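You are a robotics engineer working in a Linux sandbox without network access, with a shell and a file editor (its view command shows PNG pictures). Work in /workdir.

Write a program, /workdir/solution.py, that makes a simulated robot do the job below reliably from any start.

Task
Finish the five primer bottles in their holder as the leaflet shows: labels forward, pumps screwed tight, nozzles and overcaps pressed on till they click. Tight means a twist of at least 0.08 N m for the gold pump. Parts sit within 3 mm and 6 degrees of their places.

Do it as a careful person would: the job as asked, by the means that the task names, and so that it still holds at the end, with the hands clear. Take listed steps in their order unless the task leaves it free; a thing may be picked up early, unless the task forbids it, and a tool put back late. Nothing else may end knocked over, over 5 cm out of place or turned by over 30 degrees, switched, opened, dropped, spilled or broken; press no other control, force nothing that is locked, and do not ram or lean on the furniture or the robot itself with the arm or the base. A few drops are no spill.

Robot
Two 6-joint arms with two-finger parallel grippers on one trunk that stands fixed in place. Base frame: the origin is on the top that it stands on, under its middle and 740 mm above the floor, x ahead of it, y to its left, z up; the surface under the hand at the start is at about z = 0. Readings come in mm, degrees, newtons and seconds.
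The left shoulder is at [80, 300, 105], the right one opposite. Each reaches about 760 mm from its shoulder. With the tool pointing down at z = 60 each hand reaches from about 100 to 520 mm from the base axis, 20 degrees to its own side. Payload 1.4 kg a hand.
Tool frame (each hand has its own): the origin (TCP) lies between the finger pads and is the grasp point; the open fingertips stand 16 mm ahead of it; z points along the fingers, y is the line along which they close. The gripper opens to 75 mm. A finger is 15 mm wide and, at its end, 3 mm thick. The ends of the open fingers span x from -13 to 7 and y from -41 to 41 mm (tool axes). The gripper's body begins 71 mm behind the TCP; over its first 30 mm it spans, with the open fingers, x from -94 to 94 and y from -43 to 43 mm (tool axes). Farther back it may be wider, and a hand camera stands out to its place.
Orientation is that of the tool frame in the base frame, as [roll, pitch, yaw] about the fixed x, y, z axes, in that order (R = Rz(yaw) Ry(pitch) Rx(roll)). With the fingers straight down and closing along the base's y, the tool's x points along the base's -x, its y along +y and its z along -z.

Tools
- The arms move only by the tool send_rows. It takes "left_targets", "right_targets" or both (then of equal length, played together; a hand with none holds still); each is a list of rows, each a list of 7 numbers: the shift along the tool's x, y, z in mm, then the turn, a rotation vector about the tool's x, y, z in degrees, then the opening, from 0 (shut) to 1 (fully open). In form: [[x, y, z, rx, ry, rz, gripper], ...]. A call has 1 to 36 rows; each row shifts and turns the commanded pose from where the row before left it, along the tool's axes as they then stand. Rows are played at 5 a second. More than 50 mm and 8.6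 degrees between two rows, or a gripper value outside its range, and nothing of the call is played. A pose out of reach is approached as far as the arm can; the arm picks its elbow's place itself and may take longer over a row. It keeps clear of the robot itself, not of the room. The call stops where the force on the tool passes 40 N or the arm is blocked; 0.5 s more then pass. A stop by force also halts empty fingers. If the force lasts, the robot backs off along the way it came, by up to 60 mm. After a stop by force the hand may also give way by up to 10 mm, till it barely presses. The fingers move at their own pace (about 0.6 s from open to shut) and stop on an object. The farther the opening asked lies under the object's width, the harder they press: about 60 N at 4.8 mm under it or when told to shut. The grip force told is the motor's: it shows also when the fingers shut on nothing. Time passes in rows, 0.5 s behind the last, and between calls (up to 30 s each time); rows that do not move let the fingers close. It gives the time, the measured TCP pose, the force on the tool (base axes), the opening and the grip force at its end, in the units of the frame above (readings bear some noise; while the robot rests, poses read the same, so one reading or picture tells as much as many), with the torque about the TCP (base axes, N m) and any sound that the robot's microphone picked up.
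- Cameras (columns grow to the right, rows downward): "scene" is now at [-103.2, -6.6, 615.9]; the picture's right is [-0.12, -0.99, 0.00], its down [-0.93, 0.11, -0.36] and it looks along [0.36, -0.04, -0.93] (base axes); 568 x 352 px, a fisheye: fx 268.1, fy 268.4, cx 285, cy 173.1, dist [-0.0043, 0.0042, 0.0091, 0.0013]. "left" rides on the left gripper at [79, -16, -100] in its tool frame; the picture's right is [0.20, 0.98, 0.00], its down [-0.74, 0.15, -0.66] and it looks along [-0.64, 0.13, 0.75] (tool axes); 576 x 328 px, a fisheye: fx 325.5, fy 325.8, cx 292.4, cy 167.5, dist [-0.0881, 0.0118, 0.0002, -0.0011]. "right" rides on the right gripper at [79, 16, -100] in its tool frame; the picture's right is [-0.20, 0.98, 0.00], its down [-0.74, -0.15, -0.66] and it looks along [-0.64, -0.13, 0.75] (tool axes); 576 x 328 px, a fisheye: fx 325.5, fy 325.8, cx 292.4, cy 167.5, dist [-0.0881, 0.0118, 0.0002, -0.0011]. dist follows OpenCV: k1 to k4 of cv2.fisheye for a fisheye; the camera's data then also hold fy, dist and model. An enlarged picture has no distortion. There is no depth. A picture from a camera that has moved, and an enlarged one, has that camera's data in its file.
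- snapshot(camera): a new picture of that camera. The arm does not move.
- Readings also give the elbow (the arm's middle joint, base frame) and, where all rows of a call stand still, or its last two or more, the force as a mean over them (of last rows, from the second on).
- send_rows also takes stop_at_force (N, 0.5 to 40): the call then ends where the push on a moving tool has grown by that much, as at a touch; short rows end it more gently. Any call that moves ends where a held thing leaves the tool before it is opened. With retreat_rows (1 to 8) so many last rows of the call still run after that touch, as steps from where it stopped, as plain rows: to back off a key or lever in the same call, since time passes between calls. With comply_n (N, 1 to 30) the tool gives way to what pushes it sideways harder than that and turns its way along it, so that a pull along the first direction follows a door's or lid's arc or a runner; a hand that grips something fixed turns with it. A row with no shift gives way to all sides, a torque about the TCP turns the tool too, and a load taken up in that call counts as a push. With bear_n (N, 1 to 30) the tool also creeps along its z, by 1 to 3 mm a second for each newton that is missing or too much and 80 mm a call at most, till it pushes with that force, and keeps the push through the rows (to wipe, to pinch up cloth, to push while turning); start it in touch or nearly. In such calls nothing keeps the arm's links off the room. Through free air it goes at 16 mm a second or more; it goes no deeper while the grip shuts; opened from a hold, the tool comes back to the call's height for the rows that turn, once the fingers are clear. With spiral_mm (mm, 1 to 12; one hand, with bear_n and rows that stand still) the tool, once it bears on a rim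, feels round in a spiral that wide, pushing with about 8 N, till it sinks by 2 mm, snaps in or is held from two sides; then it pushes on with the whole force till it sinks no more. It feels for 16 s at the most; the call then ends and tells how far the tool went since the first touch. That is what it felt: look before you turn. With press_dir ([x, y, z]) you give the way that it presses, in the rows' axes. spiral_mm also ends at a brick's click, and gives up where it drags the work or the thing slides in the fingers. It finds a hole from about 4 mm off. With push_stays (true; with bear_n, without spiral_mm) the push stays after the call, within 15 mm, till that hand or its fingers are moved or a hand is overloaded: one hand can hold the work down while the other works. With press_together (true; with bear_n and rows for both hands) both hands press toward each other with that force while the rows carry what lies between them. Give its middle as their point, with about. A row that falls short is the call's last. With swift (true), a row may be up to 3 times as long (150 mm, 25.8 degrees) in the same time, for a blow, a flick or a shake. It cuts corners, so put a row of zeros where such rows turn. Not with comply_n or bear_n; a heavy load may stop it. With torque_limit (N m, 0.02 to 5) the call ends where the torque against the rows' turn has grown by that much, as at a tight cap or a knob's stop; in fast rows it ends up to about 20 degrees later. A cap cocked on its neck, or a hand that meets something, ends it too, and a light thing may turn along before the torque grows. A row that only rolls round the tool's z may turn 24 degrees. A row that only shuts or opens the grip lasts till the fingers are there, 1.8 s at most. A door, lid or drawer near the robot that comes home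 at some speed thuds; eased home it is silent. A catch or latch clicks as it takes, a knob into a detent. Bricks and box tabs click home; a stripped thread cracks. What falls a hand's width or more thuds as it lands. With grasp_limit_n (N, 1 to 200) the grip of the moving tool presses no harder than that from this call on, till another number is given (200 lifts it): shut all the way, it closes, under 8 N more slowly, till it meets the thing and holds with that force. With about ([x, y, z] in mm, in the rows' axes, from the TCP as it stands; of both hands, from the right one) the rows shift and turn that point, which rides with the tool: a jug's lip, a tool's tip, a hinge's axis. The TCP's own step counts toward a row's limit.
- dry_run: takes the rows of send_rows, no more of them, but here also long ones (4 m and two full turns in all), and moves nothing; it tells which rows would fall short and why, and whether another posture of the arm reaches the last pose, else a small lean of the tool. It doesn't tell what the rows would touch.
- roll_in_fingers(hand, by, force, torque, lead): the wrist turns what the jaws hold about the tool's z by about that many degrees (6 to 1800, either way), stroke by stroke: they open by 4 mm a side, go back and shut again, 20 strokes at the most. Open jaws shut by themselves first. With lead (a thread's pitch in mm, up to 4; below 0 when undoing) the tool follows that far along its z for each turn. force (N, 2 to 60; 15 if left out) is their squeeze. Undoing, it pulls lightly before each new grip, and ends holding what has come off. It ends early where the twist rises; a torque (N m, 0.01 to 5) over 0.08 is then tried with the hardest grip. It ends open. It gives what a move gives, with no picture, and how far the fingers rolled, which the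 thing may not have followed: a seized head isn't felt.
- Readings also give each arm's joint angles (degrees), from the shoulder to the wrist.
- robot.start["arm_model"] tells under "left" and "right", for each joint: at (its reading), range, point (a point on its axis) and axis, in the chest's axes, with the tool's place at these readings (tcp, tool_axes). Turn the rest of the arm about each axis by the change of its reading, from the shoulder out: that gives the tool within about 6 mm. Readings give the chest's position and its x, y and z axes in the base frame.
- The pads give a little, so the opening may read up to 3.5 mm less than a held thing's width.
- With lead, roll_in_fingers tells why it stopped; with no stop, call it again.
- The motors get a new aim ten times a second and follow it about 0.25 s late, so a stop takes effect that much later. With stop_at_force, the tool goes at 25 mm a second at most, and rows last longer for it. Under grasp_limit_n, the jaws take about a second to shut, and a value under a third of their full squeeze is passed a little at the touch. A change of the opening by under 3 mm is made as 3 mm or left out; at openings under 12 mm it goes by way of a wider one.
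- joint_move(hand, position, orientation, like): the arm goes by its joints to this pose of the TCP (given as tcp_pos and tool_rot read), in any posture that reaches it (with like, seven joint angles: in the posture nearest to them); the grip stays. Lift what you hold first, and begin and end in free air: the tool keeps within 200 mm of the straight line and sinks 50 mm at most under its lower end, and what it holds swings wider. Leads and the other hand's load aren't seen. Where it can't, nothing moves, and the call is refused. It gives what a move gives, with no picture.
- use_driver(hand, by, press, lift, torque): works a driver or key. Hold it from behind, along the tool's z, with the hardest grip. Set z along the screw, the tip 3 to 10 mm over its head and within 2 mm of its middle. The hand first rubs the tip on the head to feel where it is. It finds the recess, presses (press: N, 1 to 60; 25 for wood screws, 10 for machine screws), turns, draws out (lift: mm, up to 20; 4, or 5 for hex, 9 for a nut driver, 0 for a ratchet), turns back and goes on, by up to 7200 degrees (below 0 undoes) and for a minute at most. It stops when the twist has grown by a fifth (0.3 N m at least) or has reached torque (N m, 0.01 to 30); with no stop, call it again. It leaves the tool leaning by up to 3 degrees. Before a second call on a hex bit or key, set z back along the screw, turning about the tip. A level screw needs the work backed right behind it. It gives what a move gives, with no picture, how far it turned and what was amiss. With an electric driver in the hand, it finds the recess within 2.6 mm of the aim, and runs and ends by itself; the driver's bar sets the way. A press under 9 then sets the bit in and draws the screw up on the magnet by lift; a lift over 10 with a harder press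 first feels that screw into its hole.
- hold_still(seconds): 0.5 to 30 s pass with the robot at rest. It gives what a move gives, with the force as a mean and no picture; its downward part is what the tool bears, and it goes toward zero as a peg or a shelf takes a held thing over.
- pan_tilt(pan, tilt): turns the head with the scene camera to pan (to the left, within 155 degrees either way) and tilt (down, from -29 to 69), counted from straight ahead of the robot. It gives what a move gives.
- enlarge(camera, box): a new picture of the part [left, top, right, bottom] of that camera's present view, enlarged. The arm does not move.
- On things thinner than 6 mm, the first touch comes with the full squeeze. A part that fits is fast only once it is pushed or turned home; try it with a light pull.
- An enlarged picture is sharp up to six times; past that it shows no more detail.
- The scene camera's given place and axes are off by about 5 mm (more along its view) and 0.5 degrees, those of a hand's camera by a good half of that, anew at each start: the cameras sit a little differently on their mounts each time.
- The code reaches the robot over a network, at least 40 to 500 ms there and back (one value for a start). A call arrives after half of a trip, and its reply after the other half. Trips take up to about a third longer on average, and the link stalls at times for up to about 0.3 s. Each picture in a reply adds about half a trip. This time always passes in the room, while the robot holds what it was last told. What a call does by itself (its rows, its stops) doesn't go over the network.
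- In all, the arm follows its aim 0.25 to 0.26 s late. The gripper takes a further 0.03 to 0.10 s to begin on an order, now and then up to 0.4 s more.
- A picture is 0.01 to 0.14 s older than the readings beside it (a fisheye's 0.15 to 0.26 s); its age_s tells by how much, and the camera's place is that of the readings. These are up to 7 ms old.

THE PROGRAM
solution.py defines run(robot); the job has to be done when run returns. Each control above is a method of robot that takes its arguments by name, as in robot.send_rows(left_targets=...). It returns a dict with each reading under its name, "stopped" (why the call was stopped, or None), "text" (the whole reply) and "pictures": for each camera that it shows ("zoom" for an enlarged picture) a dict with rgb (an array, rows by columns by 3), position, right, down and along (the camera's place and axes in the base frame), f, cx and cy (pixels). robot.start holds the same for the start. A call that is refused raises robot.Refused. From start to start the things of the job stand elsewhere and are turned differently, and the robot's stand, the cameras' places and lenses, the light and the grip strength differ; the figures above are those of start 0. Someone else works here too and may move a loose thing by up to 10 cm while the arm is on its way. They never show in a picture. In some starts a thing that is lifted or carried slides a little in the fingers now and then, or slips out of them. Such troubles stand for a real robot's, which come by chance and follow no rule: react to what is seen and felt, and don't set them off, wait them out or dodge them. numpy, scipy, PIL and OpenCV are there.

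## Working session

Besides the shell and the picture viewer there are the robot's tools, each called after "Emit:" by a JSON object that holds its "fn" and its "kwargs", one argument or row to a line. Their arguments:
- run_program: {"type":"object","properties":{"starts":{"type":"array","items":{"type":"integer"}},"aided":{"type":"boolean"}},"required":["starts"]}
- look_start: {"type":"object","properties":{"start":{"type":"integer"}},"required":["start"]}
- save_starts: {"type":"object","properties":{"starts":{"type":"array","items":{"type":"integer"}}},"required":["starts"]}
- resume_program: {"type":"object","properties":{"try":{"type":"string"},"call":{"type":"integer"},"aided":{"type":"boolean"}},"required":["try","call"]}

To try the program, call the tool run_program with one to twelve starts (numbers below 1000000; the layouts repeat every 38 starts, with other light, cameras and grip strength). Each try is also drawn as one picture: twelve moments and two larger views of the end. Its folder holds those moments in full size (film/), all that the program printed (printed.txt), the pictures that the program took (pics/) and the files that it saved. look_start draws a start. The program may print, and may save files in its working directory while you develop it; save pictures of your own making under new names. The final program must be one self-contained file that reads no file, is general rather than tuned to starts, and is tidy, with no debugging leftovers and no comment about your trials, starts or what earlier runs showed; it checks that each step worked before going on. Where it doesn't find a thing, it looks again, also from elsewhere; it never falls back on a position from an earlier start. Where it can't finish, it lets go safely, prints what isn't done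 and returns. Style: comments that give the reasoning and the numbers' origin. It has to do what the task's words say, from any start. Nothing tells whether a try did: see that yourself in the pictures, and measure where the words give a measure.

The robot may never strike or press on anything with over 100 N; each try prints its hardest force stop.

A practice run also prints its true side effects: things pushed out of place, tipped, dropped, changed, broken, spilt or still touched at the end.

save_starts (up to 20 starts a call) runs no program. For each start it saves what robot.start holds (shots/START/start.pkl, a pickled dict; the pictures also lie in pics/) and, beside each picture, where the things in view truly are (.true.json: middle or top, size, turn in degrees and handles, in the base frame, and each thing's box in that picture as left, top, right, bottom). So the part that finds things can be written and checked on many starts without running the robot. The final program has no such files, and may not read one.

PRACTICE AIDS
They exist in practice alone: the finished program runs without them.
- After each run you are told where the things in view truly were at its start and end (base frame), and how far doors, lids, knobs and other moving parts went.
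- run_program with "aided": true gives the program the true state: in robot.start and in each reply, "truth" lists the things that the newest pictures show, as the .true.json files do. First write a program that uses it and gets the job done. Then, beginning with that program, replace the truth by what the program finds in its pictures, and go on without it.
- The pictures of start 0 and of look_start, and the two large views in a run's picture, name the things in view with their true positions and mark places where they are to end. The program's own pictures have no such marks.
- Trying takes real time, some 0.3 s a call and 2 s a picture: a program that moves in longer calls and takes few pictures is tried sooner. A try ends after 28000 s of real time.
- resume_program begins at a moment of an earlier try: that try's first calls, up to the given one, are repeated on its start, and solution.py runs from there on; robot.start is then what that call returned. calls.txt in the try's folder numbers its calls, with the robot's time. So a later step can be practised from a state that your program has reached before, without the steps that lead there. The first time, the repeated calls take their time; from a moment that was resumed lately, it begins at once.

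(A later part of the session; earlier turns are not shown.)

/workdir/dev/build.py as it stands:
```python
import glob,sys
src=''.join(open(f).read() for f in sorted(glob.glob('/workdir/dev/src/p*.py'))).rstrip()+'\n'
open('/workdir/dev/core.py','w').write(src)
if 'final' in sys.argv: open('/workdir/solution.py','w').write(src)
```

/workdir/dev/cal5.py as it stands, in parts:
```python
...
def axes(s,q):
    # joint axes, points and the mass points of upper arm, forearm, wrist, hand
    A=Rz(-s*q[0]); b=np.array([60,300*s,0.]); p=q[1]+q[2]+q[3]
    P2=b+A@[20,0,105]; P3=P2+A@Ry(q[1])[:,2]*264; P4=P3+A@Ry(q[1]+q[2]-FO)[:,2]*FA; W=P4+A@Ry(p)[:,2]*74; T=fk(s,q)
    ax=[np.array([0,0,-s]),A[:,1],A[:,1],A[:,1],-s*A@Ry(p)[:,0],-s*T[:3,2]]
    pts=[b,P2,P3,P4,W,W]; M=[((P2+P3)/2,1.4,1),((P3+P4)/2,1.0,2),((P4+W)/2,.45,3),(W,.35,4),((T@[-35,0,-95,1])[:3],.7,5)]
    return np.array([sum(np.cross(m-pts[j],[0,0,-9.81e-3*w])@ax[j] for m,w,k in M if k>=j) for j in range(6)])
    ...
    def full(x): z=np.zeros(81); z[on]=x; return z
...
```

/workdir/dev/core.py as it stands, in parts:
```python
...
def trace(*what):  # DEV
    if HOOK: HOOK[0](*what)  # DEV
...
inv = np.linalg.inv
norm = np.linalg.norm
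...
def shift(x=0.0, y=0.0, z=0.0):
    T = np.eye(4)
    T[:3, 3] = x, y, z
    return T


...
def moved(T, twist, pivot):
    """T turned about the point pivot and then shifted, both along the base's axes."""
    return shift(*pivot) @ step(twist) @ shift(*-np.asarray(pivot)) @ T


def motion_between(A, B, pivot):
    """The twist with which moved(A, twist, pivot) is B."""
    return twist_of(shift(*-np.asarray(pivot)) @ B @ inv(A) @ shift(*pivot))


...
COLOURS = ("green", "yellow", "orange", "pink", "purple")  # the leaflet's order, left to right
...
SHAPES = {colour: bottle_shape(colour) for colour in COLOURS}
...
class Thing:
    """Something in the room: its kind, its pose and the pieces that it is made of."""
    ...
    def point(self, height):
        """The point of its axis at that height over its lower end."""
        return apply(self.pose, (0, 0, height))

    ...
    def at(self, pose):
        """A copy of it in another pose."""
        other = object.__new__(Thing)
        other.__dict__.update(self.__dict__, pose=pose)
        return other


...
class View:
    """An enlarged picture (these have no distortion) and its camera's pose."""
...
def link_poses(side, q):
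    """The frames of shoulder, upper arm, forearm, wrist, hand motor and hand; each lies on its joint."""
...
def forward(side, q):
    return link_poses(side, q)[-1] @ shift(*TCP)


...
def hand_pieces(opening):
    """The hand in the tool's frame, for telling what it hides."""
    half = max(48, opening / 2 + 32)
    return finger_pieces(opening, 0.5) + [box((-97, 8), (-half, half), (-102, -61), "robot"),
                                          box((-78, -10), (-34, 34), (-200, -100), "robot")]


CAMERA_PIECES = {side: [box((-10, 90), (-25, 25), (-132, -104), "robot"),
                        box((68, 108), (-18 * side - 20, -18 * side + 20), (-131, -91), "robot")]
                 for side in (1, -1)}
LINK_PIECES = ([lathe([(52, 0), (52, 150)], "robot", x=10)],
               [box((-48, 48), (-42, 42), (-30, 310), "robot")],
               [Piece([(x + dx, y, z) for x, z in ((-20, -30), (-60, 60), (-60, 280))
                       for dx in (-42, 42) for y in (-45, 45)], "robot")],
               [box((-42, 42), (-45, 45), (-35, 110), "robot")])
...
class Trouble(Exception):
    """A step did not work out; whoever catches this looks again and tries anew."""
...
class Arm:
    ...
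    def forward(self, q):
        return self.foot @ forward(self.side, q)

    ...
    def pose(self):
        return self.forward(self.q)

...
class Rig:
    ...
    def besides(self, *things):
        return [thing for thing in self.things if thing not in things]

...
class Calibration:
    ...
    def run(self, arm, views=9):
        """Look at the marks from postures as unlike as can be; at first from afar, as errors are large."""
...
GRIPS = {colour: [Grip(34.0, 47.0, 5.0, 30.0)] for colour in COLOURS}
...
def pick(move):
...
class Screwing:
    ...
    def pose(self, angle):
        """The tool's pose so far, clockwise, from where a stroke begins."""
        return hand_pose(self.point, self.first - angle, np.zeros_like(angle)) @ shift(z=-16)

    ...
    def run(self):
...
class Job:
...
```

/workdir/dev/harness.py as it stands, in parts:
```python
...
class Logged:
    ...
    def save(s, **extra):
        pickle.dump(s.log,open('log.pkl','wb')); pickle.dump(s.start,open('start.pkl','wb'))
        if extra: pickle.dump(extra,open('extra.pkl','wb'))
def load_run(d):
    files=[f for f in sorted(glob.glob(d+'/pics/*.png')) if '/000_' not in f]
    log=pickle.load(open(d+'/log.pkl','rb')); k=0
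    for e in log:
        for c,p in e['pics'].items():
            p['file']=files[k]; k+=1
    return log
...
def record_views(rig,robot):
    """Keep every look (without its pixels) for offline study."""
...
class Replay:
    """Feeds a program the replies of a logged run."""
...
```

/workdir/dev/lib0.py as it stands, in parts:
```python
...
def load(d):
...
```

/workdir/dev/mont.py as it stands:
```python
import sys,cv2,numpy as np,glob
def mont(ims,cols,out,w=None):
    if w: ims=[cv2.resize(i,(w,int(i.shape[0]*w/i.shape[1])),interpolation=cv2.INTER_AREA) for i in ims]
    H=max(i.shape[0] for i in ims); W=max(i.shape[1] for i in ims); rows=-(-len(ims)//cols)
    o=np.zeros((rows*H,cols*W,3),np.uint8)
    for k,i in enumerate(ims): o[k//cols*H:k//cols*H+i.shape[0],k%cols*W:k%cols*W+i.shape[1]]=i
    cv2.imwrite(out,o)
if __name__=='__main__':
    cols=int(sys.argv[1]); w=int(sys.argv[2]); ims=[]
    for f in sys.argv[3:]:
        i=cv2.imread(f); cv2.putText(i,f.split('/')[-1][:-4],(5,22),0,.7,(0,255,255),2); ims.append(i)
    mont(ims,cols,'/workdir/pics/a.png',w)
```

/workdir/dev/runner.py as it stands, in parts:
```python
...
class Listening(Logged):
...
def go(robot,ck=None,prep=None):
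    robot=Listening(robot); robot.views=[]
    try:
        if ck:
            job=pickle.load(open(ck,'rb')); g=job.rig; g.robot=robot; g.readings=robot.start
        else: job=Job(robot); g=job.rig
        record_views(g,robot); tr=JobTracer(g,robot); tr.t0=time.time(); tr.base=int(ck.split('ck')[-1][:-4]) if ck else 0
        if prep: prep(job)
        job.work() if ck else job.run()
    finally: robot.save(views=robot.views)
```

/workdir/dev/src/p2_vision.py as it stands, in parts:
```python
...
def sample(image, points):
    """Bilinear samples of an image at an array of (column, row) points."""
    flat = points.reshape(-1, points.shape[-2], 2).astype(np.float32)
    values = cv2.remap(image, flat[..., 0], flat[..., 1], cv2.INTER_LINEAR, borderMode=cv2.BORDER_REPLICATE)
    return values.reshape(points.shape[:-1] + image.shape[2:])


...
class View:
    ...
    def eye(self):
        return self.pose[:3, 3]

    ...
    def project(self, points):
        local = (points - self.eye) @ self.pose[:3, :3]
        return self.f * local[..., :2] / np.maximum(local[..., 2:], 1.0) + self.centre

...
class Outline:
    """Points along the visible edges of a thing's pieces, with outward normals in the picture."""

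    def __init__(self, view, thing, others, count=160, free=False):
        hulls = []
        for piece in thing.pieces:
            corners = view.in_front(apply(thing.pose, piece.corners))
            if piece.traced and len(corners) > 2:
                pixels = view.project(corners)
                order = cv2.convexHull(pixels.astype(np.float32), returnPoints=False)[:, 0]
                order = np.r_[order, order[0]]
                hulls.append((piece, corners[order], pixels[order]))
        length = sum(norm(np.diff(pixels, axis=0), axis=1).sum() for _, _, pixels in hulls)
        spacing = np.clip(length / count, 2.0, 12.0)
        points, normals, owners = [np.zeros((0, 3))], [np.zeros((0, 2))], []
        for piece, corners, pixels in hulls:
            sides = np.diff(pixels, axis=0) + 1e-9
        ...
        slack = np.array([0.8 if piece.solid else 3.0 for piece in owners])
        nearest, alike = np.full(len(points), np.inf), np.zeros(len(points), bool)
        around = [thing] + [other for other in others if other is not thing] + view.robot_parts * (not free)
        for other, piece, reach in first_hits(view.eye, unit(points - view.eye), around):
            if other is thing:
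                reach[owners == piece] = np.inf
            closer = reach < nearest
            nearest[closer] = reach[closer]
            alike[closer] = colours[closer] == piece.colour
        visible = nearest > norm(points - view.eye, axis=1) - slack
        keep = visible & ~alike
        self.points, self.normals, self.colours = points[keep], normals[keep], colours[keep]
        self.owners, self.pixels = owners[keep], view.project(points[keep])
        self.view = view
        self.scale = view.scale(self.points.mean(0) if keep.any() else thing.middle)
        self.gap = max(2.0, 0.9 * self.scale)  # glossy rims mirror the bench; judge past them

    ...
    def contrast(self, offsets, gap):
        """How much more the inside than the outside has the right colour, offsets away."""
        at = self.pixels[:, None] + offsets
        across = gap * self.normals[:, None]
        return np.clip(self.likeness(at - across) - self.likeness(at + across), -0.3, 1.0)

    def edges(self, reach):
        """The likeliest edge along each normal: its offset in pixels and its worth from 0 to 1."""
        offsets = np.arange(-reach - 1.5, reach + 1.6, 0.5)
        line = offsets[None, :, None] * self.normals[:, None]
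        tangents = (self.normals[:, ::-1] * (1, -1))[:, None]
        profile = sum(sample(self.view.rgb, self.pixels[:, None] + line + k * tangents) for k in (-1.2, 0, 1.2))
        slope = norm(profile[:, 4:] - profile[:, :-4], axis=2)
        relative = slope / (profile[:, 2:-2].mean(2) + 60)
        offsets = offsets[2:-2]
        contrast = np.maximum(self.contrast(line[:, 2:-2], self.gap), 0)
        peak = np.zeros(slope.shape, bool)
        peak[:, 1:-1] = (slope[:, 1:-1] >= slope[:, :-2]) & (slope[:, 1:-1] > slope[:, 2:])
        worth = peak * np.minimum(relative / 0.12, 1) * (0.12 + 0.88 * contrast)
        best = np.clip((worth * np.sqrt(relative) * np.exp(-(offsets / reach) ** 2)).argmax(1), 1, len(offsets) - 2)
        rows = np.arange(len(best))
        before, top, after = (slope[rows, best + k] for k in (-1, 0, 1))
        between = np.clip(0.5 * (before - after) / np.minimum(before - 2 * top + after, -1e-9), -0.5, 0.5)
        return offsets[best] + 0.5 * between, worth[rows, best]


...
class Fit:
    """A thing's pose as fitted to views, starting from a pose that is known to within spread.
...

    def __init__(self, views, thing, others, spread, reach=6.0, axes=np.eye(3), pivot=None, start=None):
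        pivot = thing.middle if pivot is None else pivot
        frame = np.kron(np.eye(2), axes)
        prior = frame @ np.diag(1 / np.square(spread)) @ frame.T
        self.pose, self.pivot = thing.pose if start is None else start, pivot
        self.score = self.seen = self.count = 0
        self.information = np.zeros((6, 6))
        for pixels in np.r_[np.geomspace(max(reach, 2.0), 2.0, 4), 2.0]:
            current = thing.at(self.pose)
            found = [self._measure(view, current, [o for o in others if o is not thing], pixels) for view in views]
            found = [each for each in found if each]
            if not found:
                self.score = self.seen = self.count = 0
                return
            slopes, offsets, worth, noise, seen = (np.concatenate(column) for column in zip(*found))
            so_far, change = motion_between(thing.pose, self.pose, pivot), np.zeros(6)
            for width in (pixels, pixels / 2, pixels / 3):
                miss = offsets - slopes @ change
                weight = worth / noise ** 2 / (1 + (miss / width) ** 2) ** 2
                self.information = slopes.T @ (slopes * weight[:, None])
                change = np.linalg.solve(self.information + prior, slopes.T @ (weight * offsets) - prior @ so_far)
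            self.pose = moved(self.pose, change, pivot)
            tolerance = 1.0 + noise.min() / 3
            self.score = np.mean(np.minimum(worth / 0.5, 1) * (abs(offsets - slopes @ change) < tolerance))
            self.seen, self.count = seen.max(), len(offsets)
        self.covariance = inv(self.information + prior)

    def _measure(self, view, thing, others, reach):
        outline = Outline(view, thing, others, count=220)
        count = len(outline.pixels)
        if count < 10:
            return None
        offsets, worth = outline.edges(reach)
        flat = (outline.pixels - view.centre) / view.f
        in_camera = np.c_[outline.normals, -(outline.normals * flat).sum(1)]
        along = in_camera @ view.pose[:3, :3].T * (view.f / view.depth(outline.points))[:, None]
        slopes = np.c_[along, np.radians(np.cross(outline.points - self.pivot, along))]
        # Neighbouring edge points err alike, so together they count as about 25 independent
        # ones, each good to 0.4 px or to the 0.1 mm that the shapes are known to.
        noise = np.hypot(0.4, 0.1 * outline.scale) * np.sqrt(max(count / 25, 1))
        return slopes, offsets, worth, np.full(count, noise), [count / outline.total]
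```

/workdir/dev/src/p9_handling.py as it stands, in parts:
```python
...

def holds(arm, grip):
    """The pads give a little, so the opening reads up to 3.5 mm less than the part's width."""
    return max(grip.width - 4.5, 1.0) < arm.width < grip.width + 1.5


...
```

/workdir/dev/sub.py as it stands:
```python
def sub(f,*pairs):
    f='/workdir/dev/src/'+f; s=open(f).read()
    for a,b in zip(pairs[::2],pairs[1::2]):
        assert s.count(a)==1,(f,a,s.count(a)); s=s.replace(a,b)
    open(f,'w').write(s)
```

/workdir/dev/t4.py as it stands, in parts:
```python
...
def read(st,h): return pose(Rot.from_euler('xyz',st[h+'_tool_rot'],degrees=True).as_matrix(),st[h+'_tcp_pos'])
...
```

```bash
cd /workdir/runs; awk '/== \[247 /,/== \[287 /' 028_start7/log.txt | cut -c1-150 | grep -v lags; python ../dev/mont.py 3 420 028_start7/dbg/0248_*.jpg 028_start7/dbg/0256_*.jpg 028_start7/dbg/0259_*.jpg; cat ../dev/dbg.py ../dev/harness.py ../dev/plansim.py
```

```text
== [247 363s 358r] pink(319,205,17|90) l slant7 bank0 w34 s0.6 -> pink(240,285,17|90) [1, 1, 1, 0, 1]
  [248] measure pink score 0.81 seen 0.68 moved [-0.4  2.1 -0.6 -0.3  0.  -0.3]
  [254] gripped width 33.5 force 26.2
  [256] hold pink score 0.67 seen 0.54 moved [ 4.7 -0.2 16.8 -0.1 -1.6 -0.2]
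  [259] hold pink score 0.87 seen 0.50 moved [-0.4  0.1  1.7 -0.1  2.5 -0. ]
checkpoint 265
== [267 394s 385r] pink(240,285,17|90) l slant0 bank0 w34 s0.6 -> pink(375,270,17|90) [1, 1, 1, 0, 1]
  [268] measure pink score 0.85 seen 0.66 moved [-0.3  0.4  0.9 -0.   0.1  0.3]
  [274] gripped width 33.5 force 26.0
  [276] hold pink score 0.81 seen 0.54 moved [-0.9  0.1  1.4 -0.   1.7  0.1]
  [279] hold pink score 0.80 seen 0.54 moved [ 0.   0.  -0.1 -0.1 -0.1 -0. ]
checkpoint 285
== [287 423s 414r] pink(375,270,17|90) l slant8 bank0 w34 s0.6 -> pink(405,150,17|90) [1, 1, 1, 0, 1]
import numpy as np, cv2
import core
from mont import mont
def overlay(view,things,others=(),crop=None,zoom=1,text=None,gamma=.75):
    im=(255*(np.clip(view.rgb[:,:,::-1],0,255)/255.)**gamma).astype(np.uint8).copy(); o=np.zeros(2)
    if crop is not None:
        c,r=crop; u=view.project(np.asarray(c,float)); r=r*view.scale(np.asarray(c,float)); o=u-r; zoom=zoom/(2*r)
        im=cv2.warpAffine(im,np.array([[zoom,0,-o[0]*zoom],[0,zoom,-o[1]*zoom]]),(int(round(2*r*zoom)),)*2,flags=cv2.INTER_CUBIC)
    for t in things:
        ol=core.Outline(view,t,[x for x in others if x is not t],count=140)
        if len(ol.pixels)==0: continue
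        off,w=ol.edges(2.)
        for u,a,b in zip(ol.pixels,off,w): cv2.circle(im,tuple(np.int32((u-o)*zoom*8+.5)),6,(0,255,0) if abs(a)<1.3 and b>.3 else (0,0,255),-1,cv2.LINE_AA,3)
    if text:
        for i,s in enumerate(str(text).split('\n')): cv2.putText(im,s,(4,16+16*i),0,.5,(0,255,255),1,cv2.LINE_AA)
    return im
def wire(im,view,things,col=(255,255,0)):
    for t in things:
        for p in t.pieces:
            c=core.apply(t.pose,p.corners)
            if view.depth(c).min()<30: continue
            h=cv2.convexHull(view.project(c).astype(np.float32)); cv2.polylines(im,[np.int32(np.clip(h,-5000,5000))],True,col,1,cv2.LINE_AA)
    return im
def topview(views,xs,ys,z=0):
    pts=np.stack([*np.meshgrid(xs,ys,indexing='ij'),np.full((len(xs),len(ys)),z)],-1); out=np.zeros(pts.shape,np.float32); best=np.full(pts.shape[:2],1e9)
    for v in views:
        px=v.project(pts); d=np.linalg.norm(px-v.size/2,axis=-1)+1e9*~v.shows(px,1); m=d<best; out[m]=core.sample(v.rgb,px)[m]; best=np.minimum(best,d)
    return np.ascontiguousarray(np.clip(out,0,255).astype(np.uint8)[::-1,::-1,::-1])
"""Development only: logs every call, and reads such logs back."""
import pickle, glob, cv2, numpy as np, traceback, sys, time
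class Logged:
    def __init__(s, robot):
        s.robot=robot; s.start=robot.start; s.Refused=robot.Refused; s.log=[]; s.n=0; s.truth={}; s.tag=None
    def __getattr__(s, name):
        f=getattr(s.robot,name)
        def call(**k):
            try: r=f(**k)
            except s.Refused as e:
                s.log.append(dict(n=s.n,name=name,args=k,refused=str(e),reply={},pics={})); raise
            s.n+=1; s.last=r
            s.log.append(dict(n=s.n,name=name,args=k,reply={a:b for a,b in r.items() if a!='pictures'},pics={c:{a:b for a,b in p.items() if a!='rgb'} for c,p in r['pictures'].items()}))
            return r
        return call
    def save(s, **extra):
        pickle.dump(s.log,open('log.pkl','wb')); pickle.dump(s.start,open('start.pkl','wb'))
        if extra: pickle.dump(extra,open('extra.pkl','wb'))
def load_run(d):
    files=[f for f in sorted(glob.glob(d+'/pics/*.png')) if '/000_' not in f]
    log=pickle.load(open(d+'/log.pkl','rb')); k=0
    for e in log:
        for c,p in e['pics'].items():
            p['file']=files[k]; k+=1
    return log
def rgb(p): return dict(p,rgb=cv2.imread(p['file'])[:,:,::-1].copy())
def checkpoint(obj,rig,path):
    r=rig.robot; rig.robot=None
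    try: pickle.dump(obj,open(path,'wb'))
    finally: rig.robot=r
def record_views(rig,robot):
    """Keep every look (without its pixels) for offline study."""
    import core
    robot.views=[]; old=core.Rig.look
    def look(self,arm,points,*a,**k):
        v=old(self,arm,points,*a,**k); v.n=robot.n; v.name=arm.name if arm else 'scene'; v.tag=getattr(robot,'tag',None)
        robot.views.append(dict(n=v.n,name=v.name,tag=v.tag,pose=v.pose.copy(),wood=self.wood[v.name],tool=arm.pose if arm else None,width=arm.width if arm else None,
            bodies=[(e.side,e.q,e.foot,e.width,e is not arm) for e in self.arms],rq=arm.read_q if arm else None,play=arm.play.copy() if arm else None))
        return v
    core.Rig.look=look
def load_views(d,pick=lambda r:True):
    import core
    log={e['n']:e for e in load_run(d) if 'refused' not in e}; X=pickle.load(open(d+'/extra.pkl','rb')); out=[]
    for r in X['views']:
        if not pick(r): continue
        parts=[]
        for side,q,foot,w,cam in r['bodies']:
            parts+=[core.Thing('robot',foot@core.forward(side,q),core.hand_pieces(w)+core.CAMERA_PIECES[side]*cam)]+[core.Thing('robot',foot@f,p) for f,p in zip(core.link_poses(side,q),core.LINK_PIECES)]
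        v=core.View(rgb(log[r['n']]['pics']['zoom']),r['pose'],r['wood'],parts); v.__dict__.update({k:x for k,x in r.items() if k not in('pose','wood')}); out.append(v)
    return out,X
def truth_of(start):
    """Union of the true things over what is stored for that layout."""
    import json,os
    seen=[]
    def add(L):
        for t in L or []:
            if not any(s['name']==t['name'] and np.linalg.norm(np.subtract(s['centre'],t['centre']))<4 for s in seen): seen.append(t)
    for f in glob.glob(f'/workdir/shots/{start%38}/pics/*.true.json'): add(json.load(open(f))['things'])
    for f in glob.glob(f'/workdir/runs/00[568]_start{start%38}/log.pkl'):
        for e in pickle.load(open(f,'rb')): add(e['reply'].get('truth'))
    return seen
class Replay:
    """Feeds a program the replies of a logged run."""
    class Refused(Exception): pass
    class End(BaseException): pass
    def __init__(s,d): s.log=load_run(d); s.start=pickle.load(open(d+'/start.pkl','rb')); s.i=0
    def __getattr__(s,name):
        def call(**k):
            if s.i>=len(s.log): raise Replay.End('log ended')
            e=s.log[s.i]
            if e['name']!=name: raise Replay.End(f'call {s.i+1} was {e["name"]}, now {name}')
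            s.i+=1
            if 'refused' in e: raise Replay.Refused(e['refused'])
            return dict(e['reply'],pictures={c:{a:b for a,b in rgb(p).items() if a!='file'} for c,p in e['pics'].items()})
        return call
from runner import *
L=pickle.load(open('layouts.pkl','rb')); start=pickle.load(open('../shots/0/start.pkl','rb'))
class Fake:
    Refused=KeyError
    def __init__(s): s.start=start
def approach_(moves):
    failed=collections.defaultdict(list)
    for m in moves:
        a=m.arm; T=m.part.pose@inv(m.hold); a.opening=m.grip.opening
        if len(failed[a])<25 and not any(abs(a.inverse(T)-q).max()<9 for q in failed[a]):
            if next(routes(a,a.inverse(drawn_back(T,HOVER)),20.),None): return m
            failed[a].append(a.inverse(T))
core.approach=approach_
def make(s):
    job=Job(Fake()); g=job.rig
    for a in g.arms: a.note(forward(a.side,PARKED))
    fixed,parts=L[s]; g.things=[Thing(*x) for x in fixed+parts]; job.holder=H=g.things[0]
    g.things+=[Thing('pole',np.eye(4))]+[Thing('foot',shift(*arm_base(x))) for x in(1,-1)]+[Thing('other',H.pose,p) for p in FITTINGS]
    return job
def sim(job,s):
    t0=time.time(); out=[]; g=job.rig; n=0; low=[]
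    while min(job.counts)<4 and n<36:
        n+=1
        if not any(job.loose(job.kind_for(k)) for k in job.open_pockets()):
            for k in job.open_pockets(): job.record(k,None)
            continue
        m=next(filter(None,map(job.approach,job.options())),None)
        if m is None:
            k=job.open_pockets()[0]; p=job.loose(job.kind_for(k))[0]; out.append('FAIL '+f(p)); job.record(k,p); continue
        k=m.pocket
        if k is None: out.append(f'{min(job.counts)}:{f(m.part)}->{f(m.part.at(m.goal))[-17:]} {how(m)}'); m.part.pose=come_to_rest(m.part,m.goal).pose
        else:
            if m.score<EASY: low.append(f'{f(m.part)}{how(m)}')
            if m.part.kind=='pump':
                m.part.pose=m.goal; sc=Screwing(g,job.stacks[k],m.part).strokes()
                if not sc or sc[0][2]<150: out.append(f'span{sc and sc[0][2]}')
            job.record(k,m.part)
    print(s,f'{time.time()-t0:.0f}s',' | '.join(out),'LOW',*low,flush=True)
if __name__=='__main__':
    for s in map(int,sys.argv[1:] or L): sim(make(s),s)
```

View /workdir/pics/a.png

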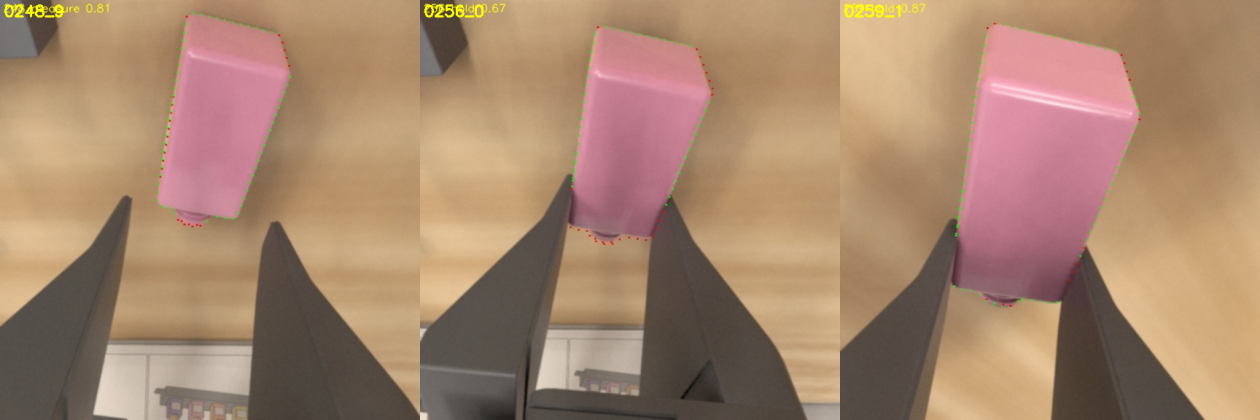

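```bash
cd /workdir/dev; cp -r src src_ctx6; cat >> runner.py <<'E'
CASES=[]
def freeze(things): return [(t.kind,t.pose.copy(),None if t.kind in SHAPES else t.pieces) for t in things]
def keep_cases():
    m0,h0=core.measure,core.measure_hold
    def measure(view,thing,others,*a,**k):
        CASES.append(dict(what='measure',n=view.n,thing=freeze([thing])[0],others=freeze([o for o in others if norm(o.middle-thing.middle)<o.radius+260]),a=a,k=k)); return m0(view,thing,others,*a,**k)
    def measure_hold(arm,view,*a,**k):
        p=arm.held; CASES.append(dict(what='hold',n=view.n,thing=freeze([p])[0],others=freeze([o for o in arm.rig.besides(p) if norm(o.middle-p.middle)<o.radius+400]),tool=arm.pose,grip=GRIPS[p.kind].index(arm.grip) if arm.grip in GRIPS[p.kind] else 0)); return h0(arm,view,*a,**k)
    core.measure,core.measure_hold=measure,measure_hold
def load_cases(run,pick=lambda c:True):
    d=f'/workdir/runs/{run}'; cs=[c for c in pickle.load(open(d+'/cases.pkl','rb')) if pick(c)]
    for c in cs:
        v=load_view(d,c['n']); yield dict(c,view=v,thing=Thing(*c['thing']),others=[Thing(*o) for o in c['others']],run=run)
_L={}
def load_view(d,n):
    if d not in _L: _L.clear(); _L[d]=({e['n']:e for e in load_run(d) if 'refused' not in e},{r['n']:r for r in pickle.load(open(d+'/extra.pkl','rb'))['views']})
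    lg,vs=_L[d]; r=vs[n]; parts=[]
    for side,q,foot,w,cam in r['bodies']:
        parts+=[Thing('robot',foot@forward(side,q),hand_pieces(w)+CAMERA_PIECES[side]*cam)]+[Thing('robot',foot@f,p) for f,p in zip(link_poses(side,q),LINK_PIECES)]
    v=View(rgb(lg[n]['pics']['zoom']),r['pose'],r['wood'],parts); v.__dict__.update({k:x for k,x in r.items() if k not in('pose','wood')}); return v
E
python - <<'E'
s=open('runner.py').read()
s=s.replace("    robot=Listening(robot); robot.views=[]\n","    robot=Listening(robot); robot.views=[]; keep_cases()\n").replace("    finally: robot.save(views=robot.views)","    finally: robot.save(views=robot.views); pickle.dump(CASES,open('cases.pkl','wb'))")
open('runner.py','w').write(s)
E
cat > recase.py <<'E'
from runner import *
d='/workdir/runs/'+sys.argv[1]; robot=Logged(Replay(d)); keep_cases(); job=Job(robot); record_views(job.rig,robot)
try: job.run()
except Replay.End as e: print(e)
pickle.dump(CASES,open(d+'/cases.pkl','wb')); print(len(CASES),robot.n)
E
time (for s in 0 1; do python recase.py 028_start$s & done; wait; for s in 7 3; do python recase.py 028_start$s & done; wait) 2>&1 | grep -v Trying; du -sh ../runs/028_start0; df -h /workdir | tail -1
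```

```text
Traceback (most recent call last):
  File "/workdir/dev/recase.py", line 3, in <module>
    try: job.run()
         ~~~~~~~^^
  File "/workdir/dev/core.py", line 2292, in run
    self.work()
    ~~~~~~~~~^^
  File "/workdir/dev/core.py", line 2301, in work
    self.step()
    ~~~~~~~~~^^
  File "/workdir/dev/core.py", line 2259, in step
    self.take_stock()
    ~~~~~~~~~~~~~~~^^
  File "/workdir/dev/core.py", line 2126, in take_stock
    survey(self.rig, self.holder, wanted, former)
    ~~~~~~^^^^^^^^^^^^^^^^^^^^^^^^^^^^^^^^^^^^^^^
  File "/workdir/dev/core.py", line 1522, in survey
    take_stock(search.look())
    ~~~~~~~~~~^^^^^^^^^^^^^^^
  File "/workdir/dev/core.py", line 1510, in take_stock
    for part in find_parts(views, sought, rig.things, odd):
                ~~~~~~~~~~^^^^^^^^^^^^^^^^^^^^^^^^^^^^^^^^
  File "/workdir/dev/core.py", line 1424, in find_parts
    for view in views for pixel in patches(view, kind)]
                                   ~~~~~~~^^^^^^^^^^^^
  File "/workdir/dev/core.py", line 1335, in patches
    skip = max(int(size / 12), 1)
               ~~~^^^^^^^^^^^
ValueError: cannot convert float NaN to integer
call 118 was send_rows, now dry_run
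0 117
Traceback (most recent call last):
  File "/workdir/dev/recase.py", line 3, in <module>
    try: job.run()
         ~~~~~~~^^
  File "/workdir/dev/core.py", line 2292, in run
    self.work()
    ~~~~~~~~~^^
  File "/workdir/dev/core.py", line 2301, in work
    self.step()
    ~~~~~~~~~^^
  File "/workdir/dev/core.py", line 2259, in step
    self.take_stock()
    ~~~~~~~~~~~~~~~^^
  File "/workdir/dev/core.py", line 2126, in take_stock
    survey(self.rig, self.holder, wanted, former)
    ~~~~~~^^^^^^^^^^^^^^^^^^^^^^^^^^^^^^^^^^^^^^^
  File "/workdir/dev/core.py", line 1522, in survey
    take_stock(search.look())
    ~~~~~~~~~~^^^^^^^^^^^^^^^
  File "/workdir/dev/core.py", line 1510, in take_stock
    for part in find_parts(views, sought, rig.things, odd):
                ~~~~~~~~~~^^^^^^^^^^^^^^^^^^^^^^^^^^^^^^^^
  File "/workdir/dev/core.py", line 1424, in find_parts
    for view in views for pixel in patches(view, kind)]
                                   ~~~~~~~^^^^^^^^^^^^
  File "/workdir/dev/core.py", line 1335, in patches
    skip = max(int(size / 12), 1)
               ~~~^^^^^^^^^^^
ValueError: cannot convert float NaN to integer
[1, 1, 1, 1, 1]
38 324
136M	../runs/028_start0
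/dev/vda        252G  3.4G   78G   5% /
real	1m6.950s
user	2m0.023s
sys	0m1.048s
```

```bash
cd /workdir/dev; python - <<'E'
s=open('harness.py').read()
s=s.replace("files=[f for f in sorted(glob.glob(d+'/pics/*.png')) if '/000_' not in f]","files=[f for f in sorted(glob.glob(d+'/pics/*.png'),key=lambda f:(int(f.split('/')[-1].split('_')[0]),f)) if '/000_' not in f]")
open('harness.py','w').write(s)
E
time (for s in 0 1; do python recase.py 028_start$s & done; wait; for s in 7; do python recase.py 028_start$s & done; wait) 2>&1 | grep -v Trying | tail
```

```text
[4, 4, 4, 4, 4]
130 1108
[4, 4, 4, 4, 4]
125 1114
[4, 4, 4, 4, 4]
142 1190
real	2m32.839s
user	3m45.794s
sys	0m1.057s
```

```bash
cd /workdir/dev; python - <<'E'
from sub import sub
sub('p2_vision.py','''    """Points along the visible edges of a thing's pieces, with outward normals in the picture."""

    def __init__(self, view, thing, others, count=160, free=False):
''','''    """Points along the visible edges of a thing's pieces, with outward normals in the picture.

    With free, all of the outline counts, shown or not. With plain, an edge counts whatever
    its colours are: that suits a thing that is known to be there, in any shade and before any background.
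    """

    def __init__(self, view, thing, others, count=160, free=False, plain=False):
''','''            alike[closer] = colours[closer] == piece.colour
''','''            alike[closer] = (colours[closer] == piece.colour) & (other is thing or not plain)
''','''        self.view = view
        self.scale''','''        self.view, self.floor = view, 0.55 if plain else 0.12
        self.scale''','''(0.12 + 0.88 * contrast)''','''(self.floor + (1 - self.floor) * contrast)''',
'''pivot=None, start=None):
        pivot = thing.middle''','''pivot=None, start=None, plain=False):
        pivot = thing.middle''','''        self.pose, self.pivot = thing.pose if start is None else start, pivot
''','''        self.pose, self.pivot, self.plain = thing.pose if start is None else start, pivot, plain
''','''        outline = Outline(view, thing, others, count=220)
''','''        outline = Outline(view, thing, others, count=220, plain=self.plain)
''')
E
python build.py; cat > t40.py <<'E'
from runner import *
rows=collections.defaultdict(list)
for run in sys.argv[1:]:
    for c in load_cases(run,lambda c:c['what']=='hold'):
        p,v,T=c['thing'],c['view'],c['tool']; axes=T[:3,:3]; piv=p.point(GRIPS[p.kind][c['grip']].height); out=[]
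        for plain in (False,True):
            F=Fit([v],p,c['others'],(1.5,.3,1.5,.7,3,1.5),reach=7,axes=axes,pivot=piv,plain=plain)
            d=np.kron(np.eye(2),axes.T)@motion_between(p.pose,F.pose,piv); out+=[F.score,F.seen,d[0],d[2],d[4]]
        # false poses
        bad=[]
        for tw in ((5,0,0,0,0,0),(0,0,6,0,0,0),(0,0,0,0,15,0),(4,0,8,0,-10,0)):
            q=p.at(moved(p.pose,np.kron(np.eye(2),axes)@tw,piv)); F2=Fit([v],q,c['others'],(1.5,.3,1.5,.7,3,1.5),reach=7,axes=axes,pivot=piv,plain=True)
            bad.append(F2.score)
        rows[p.kind if p.kind not in COLOURS else 'bottle'].append((int(run[-1]),c['n'],*out,*bad))
np.set_printoptions(precision=2)
for k,r in rows.items():
    r=np.array(r); print(k,len(r)); print(' pct',np.percentile(r[:,[2,7,12,13,14,15]],(0,10,50,90,100),axis=0).T); print(' rms',np.sqrt((r[:,[4,5,6,9,10,11]]**2).mean(0))); print(r[np.argsort(r[:,7])[:4]])
E
python t40.py 028_start{0,1,7}
```

```text
bottle 41
 pct [[0.33 0.76 0.84 0.9  0.94]
 [0.5  0.87 0.92 0.97 0.99]
 [0.35 0.46 0.59 0.7  0.79]
 [0.4  0.49 0.63 0.76 0.81]
 [0.41 0.5  0.59 0.73 0.9 ]
 [0.4  0.42 0.56 0.66 0.71]]
 rms [0.52 0.61 0.74 0.51 0.62 0.74]
[[  7.   256.     0.33   0.54   1.19  -0.12   1.02   0.5    0.53   0.56   0.34   0.87   0.46   0.4    0.5    0.47]
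 [  7.   138.     0.76   0.72  -0.84  -0.1   -0.28   0.82   0.73  -0.87  -0.04  -0.24   0.46   0.56   0.54   0.41]
 [  7.   170.     0.76   0.54   0.67  -0.99  -0.33   0.83   0.54   0.65  -0.95  -0.33   0.63   0.74   0.66   0.66]
 [  7.   259.     0.85   0.5   -0.4    1.68   2.45   0.86   0.5   -0.4    1.7    2.47   0.61   0.69   0.68   0.4 ]]
pump 61
 pct [[0.38 0.69 0.79 0.9  0.99]
 [0.83 0.88 0.94 0.98 1.  ]
 [0.24 0.29 0.4  0.65 0.89]
 [0.25 0.33 0.42 0.71 0.95]
 [0.34 0.4  0.55 0.79 0.9 ]
 [0.14 0.21 0.32 0.47 0.64]]
 rms [0.54 0.53 0.58 0.48 0.46 0.54]
[[  0.   348.     0.78   0.67  -0.16   0.24  -0.39   0.83   0.67  -0.16   0.24  -0.44   0.57   0.72   0.45   0.35]
 [  0.   446.     0.87   0.39  -0.64  -0.88  -0.72   0.86   0.56  -0.55  -0.94   0.07   0.46   0.36   0.5    0.38]
 [  0.   539.     0.73   0.51  -0.68   1.25   0.02   0.87   0.51  -0.01  -0.01  -0.02   0.34   0.44   0.61   0.25]
 [  0.   449.     0.76   0.54   0.08  -0.06   0.86   0.87   0.56   0.09  -0.06   0.87   0.51   0.53   0.62   0.46]]
nozzle 43
 pct [[0.   0.55 0.76 0.94 0.99]
 [0.91 0.96 1.   1.   1.  ]
 [0.14 0.24 0.35 0.57 0.93]
 [0.12 0.21 0.32 0.57 0.95]
 [0.74 0.87 0.95 1.   1.  ]
 [0.16 0.21 0.3  0.43 0.68]]
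 rms [0.73 0.64 0.9  0.83 0.83 0.89]
[[  0.   726.     0.55   0.5   -0.06   0.1    0.12   0.91   0.5   -0.13   0.19   0.38   0.41   0.42   0.87   0.44]
 [  7.   924.     0.91   0.61  -0.98   1.69  -2.35   0.91   0.61  -1.04   1.78  -2.4    0.31   0.12   0.92   0.18]
 [  7.   927.     0.8    0.62  -0.12   0.09   0.58   0.94   0.63  -0.12   0.09   0.53   0.58   0.69   0.85   0.38]
 [  7.   982.     0.94   0.61   1.5    1.97  -2.18   0.96   0.61   1.48   1.99  -2.08   0.93   0.95   0.74   0.16]]
overcap 30
 pct [[0.53 0.79 0.9  0.99 0.99]
 [0.87 0.92 0.98 1.   1.  ]
 [0.31 0.33 0.42 0.55 0.66]
 [0.28 0.31 0.4  0.6  0.67]
 [0.31 0.52 0.94 0.99 1.  ]
 [0.25 0.35 0.41 0.49 0.56]]
 rms [0.63 0.67 0.97 0.59 0.64 1.04]
[[   1.   1058.      0.83    0.77    0.27    0.74    0.15    0.87    0.78    0.42    0.57   -0.02    0.44    0.57    0.61    0.41]
 [   0.    955.      0.53    0.88    0.43   -0.72   -0.48    0.89    0.86   -0.91    1.39   -1.15    0.44    0.4     0.53    0.4 ]
 [   0.   1068.      0.86    0.8    -0.35    0.25    1.25    0.91    0.79   -0.4     0.3     1.43    0.38    0.4     0.87    0.48]
 [   0.   1030.      0.79    0.78   -0.46   -0.14   -0.05    0.92    0.78   -0.4    -0.21   -0.1     0.51    0.45    0.58    0.25]]
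```

```bash
cd /workdir/dev; python - <<'E'
from sub import sub
import re
s=open('src/p9_handling.py').read()
a=s.index('def measure_hold'); b=s.index('def holds')
s=s[:a]+'''def slid_poses(view, part, others, axes, pivot):
    """The likeliest few poses of a part that may have slid and swung between the pads."""
    slides, found = np.array([(x, 0, z) for x in range(-16, 17) for z in range(-8, 23)]) @ axes.T, []
    for tilt in range(-48, 49, 4):
        guess = part.at(moved(part.pose, np.r_[0, 0, 0, tilt * axes[:, 1]], pivot))
        outline = Outline(view, guess, others, count=120, plain=True)
        if len(outline.points) > 10:
            scores = outline.agreement(view.project(outline.points[:, None] + slides) - outline.pixels[:, None])
            found.append((scores.max(), shift(*slides[scores.argmax()]) @ guess.pose))
    return [pose for _, pose in sorted(found, key=lambda each: -each[0])[:6]]


def measure_hold(arm, view):
    """Measure how the held part sits. The pads centre it and keep it square to them, but it may slide."""
    part, axes = arm.held, arm.pose[:3, :3]
    pivot, others = part.point(arm.grip.height), arm.rig.besides(part)

    def fitted(pose, spread):
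        return Fit([view], part.at(pose), others, spread, reach=7, axes=axes, pivot=pivot, plain=True)

    fit = fitted(part.pose, (1.5, 0.3, 1.5, 0.7, 3, 1.5))
    if fit.score < 0.9:
        # The wide search may find something by chance, so it has to match clearly better.
        fits = [fitted(pose, (2, 0.3, 2, 0.7, 4, 1.5)) for pose in slid_poses(view, part, others, axes, pivot)]
        fit = max([fit] + fits, key=lambda each: each.score - 0.06 * (each is not fit))
    trace("hold", view, part, fit, others)
    if fit.score < 0.65:
        raise Trouble(f"the {part.kind} is not in the fingers as it should be")
    part.pose, arm.hold = fit.pose, inv(arm.pose) @ fit.pose


'''+s[b:]
open('src/p9_handling.py','w').write(s)
sub('p2_vision.py','''    def edges(self, reach):''','''    def agreement(self, offsets):
        """For each column of offsets, how well the outline lies on edges if its points are moved by them."""
        at, across = self.pixels[:, None] + offsets, 0.7 * self.gap * self.normals[:, None]
        inner, outer = sample(self.view.rgb, at - across), sample(self.view.rgb, at + across)
        sharpness = np.minimum(norm(inner - outer, axis=-1) / (inner + outer + 40).mean(-1) / 0.1, 1)
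        return (sharpness * (self.floor + (1 - self.floor) * self.contrast(offsets, self.gap))).mean(0)

    def edges(self, reach):''')
E
python build.py; cat > t41.py <<'E'
from runner import *
import types
rows=collections.defaultdict(list); rng=np.random.default_rng(0); t0=time.time()
for run in sys.argv[1:]:
    for c in load_cases(run,lambda c:c['what']=='hold'):
        p,v,T=c['thing'],c['view'],c['tool']; axes=T[:3,:3]; grip=GRIPS[p.kind][c['grip']]
        arm=types.SimpleNamespace(held=p,pose=T,grip=grip,rig=types.SimpleNamespace(besides=lambda x:c['others']))
        p0=p.pose; measure_hold(arm,v); true=p.pose; piv=p.point(grip.height)
        d0=np.kron(np.eye(2),axes.T)@motion_between(p0,true,piv)
        if abs(d0).max()>3: print('moved',run,c['n'],p.kind,d0)
        for _ in range(2):
            sc=.4 if p.kind=='nozzle' else 1
            tw=np.array([rng.uniform(-8,8)*sc,0,-rng.uniform(0,12)*sc,0,rng.uniform(-25,25),0])*rng.choice([.3,1])
            p.pose=moved(true,np.kron(np.eye(2),axes)@tw,piv)
            try: measure_hold(arm,v); d=np.kron(np.eye(2),axes.T)@motion_between(true,p.pose,piv)
            except Trouble: d=np.full(6,99.)
            rows[p.kind if p.kind not in COLOURS else 'bottle'].append((int(run[-1]),c['n'],*tw[[0,2,4]],*d[[0,2,4]]))
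for k,r in rows.items():
    r=np.array(r); bad=(abs(r[:,5:])>(1.5,2,4)).any(1); print(k,len(r),'bad',bad.sum(),'rms good',np.sqrt((r[~bad,5:]**2).mean(0))); print(r[bad][:8])
print(time.time()-t0)
E
python t41.py 028_start{0,1,7}
```

```text
moved 028_start0 952 overcap [-0.2 -0.   0.1  0.3 -4.1  1. ]
moved 028_start7 256 pink [ 4.8  0.  18.7 -0.2  1.8 -0.3]
bottle 82 bad 0 rms good [0.2 0.2 0.3]
[]
pump 122 bad 1 rms good [0.2 0.3 0.8]
[[  7.  802.   -0.7  -1.3 -10.2  -1.4  -1.4  -7.8]]
nozzle 86 bad 15 rms good [0.2 0.3 1.5]
[[  0.  723.   -3.2  -3.7  23.9  -0.9   0.9   5.9]
 [  0.  723.   -1.2  -0.9   8.6  -0.7   0.7   5.3]
 [  0.  726.   -2.7  -2.4  12.2   1.5  -1.7  -6. ]
 [  0.  748.   -2.6  -1.9  18.7   0.3  -0.1  -8. ]
 [  0.  843.   -1.8  -1.7  -4.1  99.   99.   99. ]
 [  0.  899.    0.4  -1.2   7.2  -0.3   0.2   4.8]
 [  0.  902.    0.   -1.1   6.2  -0.3   0.1   4.4]
 [  1.  711.    1.9  -2.8 -18.5   0.2  -0.   -5.9]]
overcap 60 bad 2 rms good [0.3 0.3 1.2]
[[   0.  1094.     2.3   -7.3  -21.3   -3.3    0.5  -15.2]
 [   1.  1089.     2.    -2.8   -4.5    1.3   -0.8   -5.5]]
97.07233762741089
```

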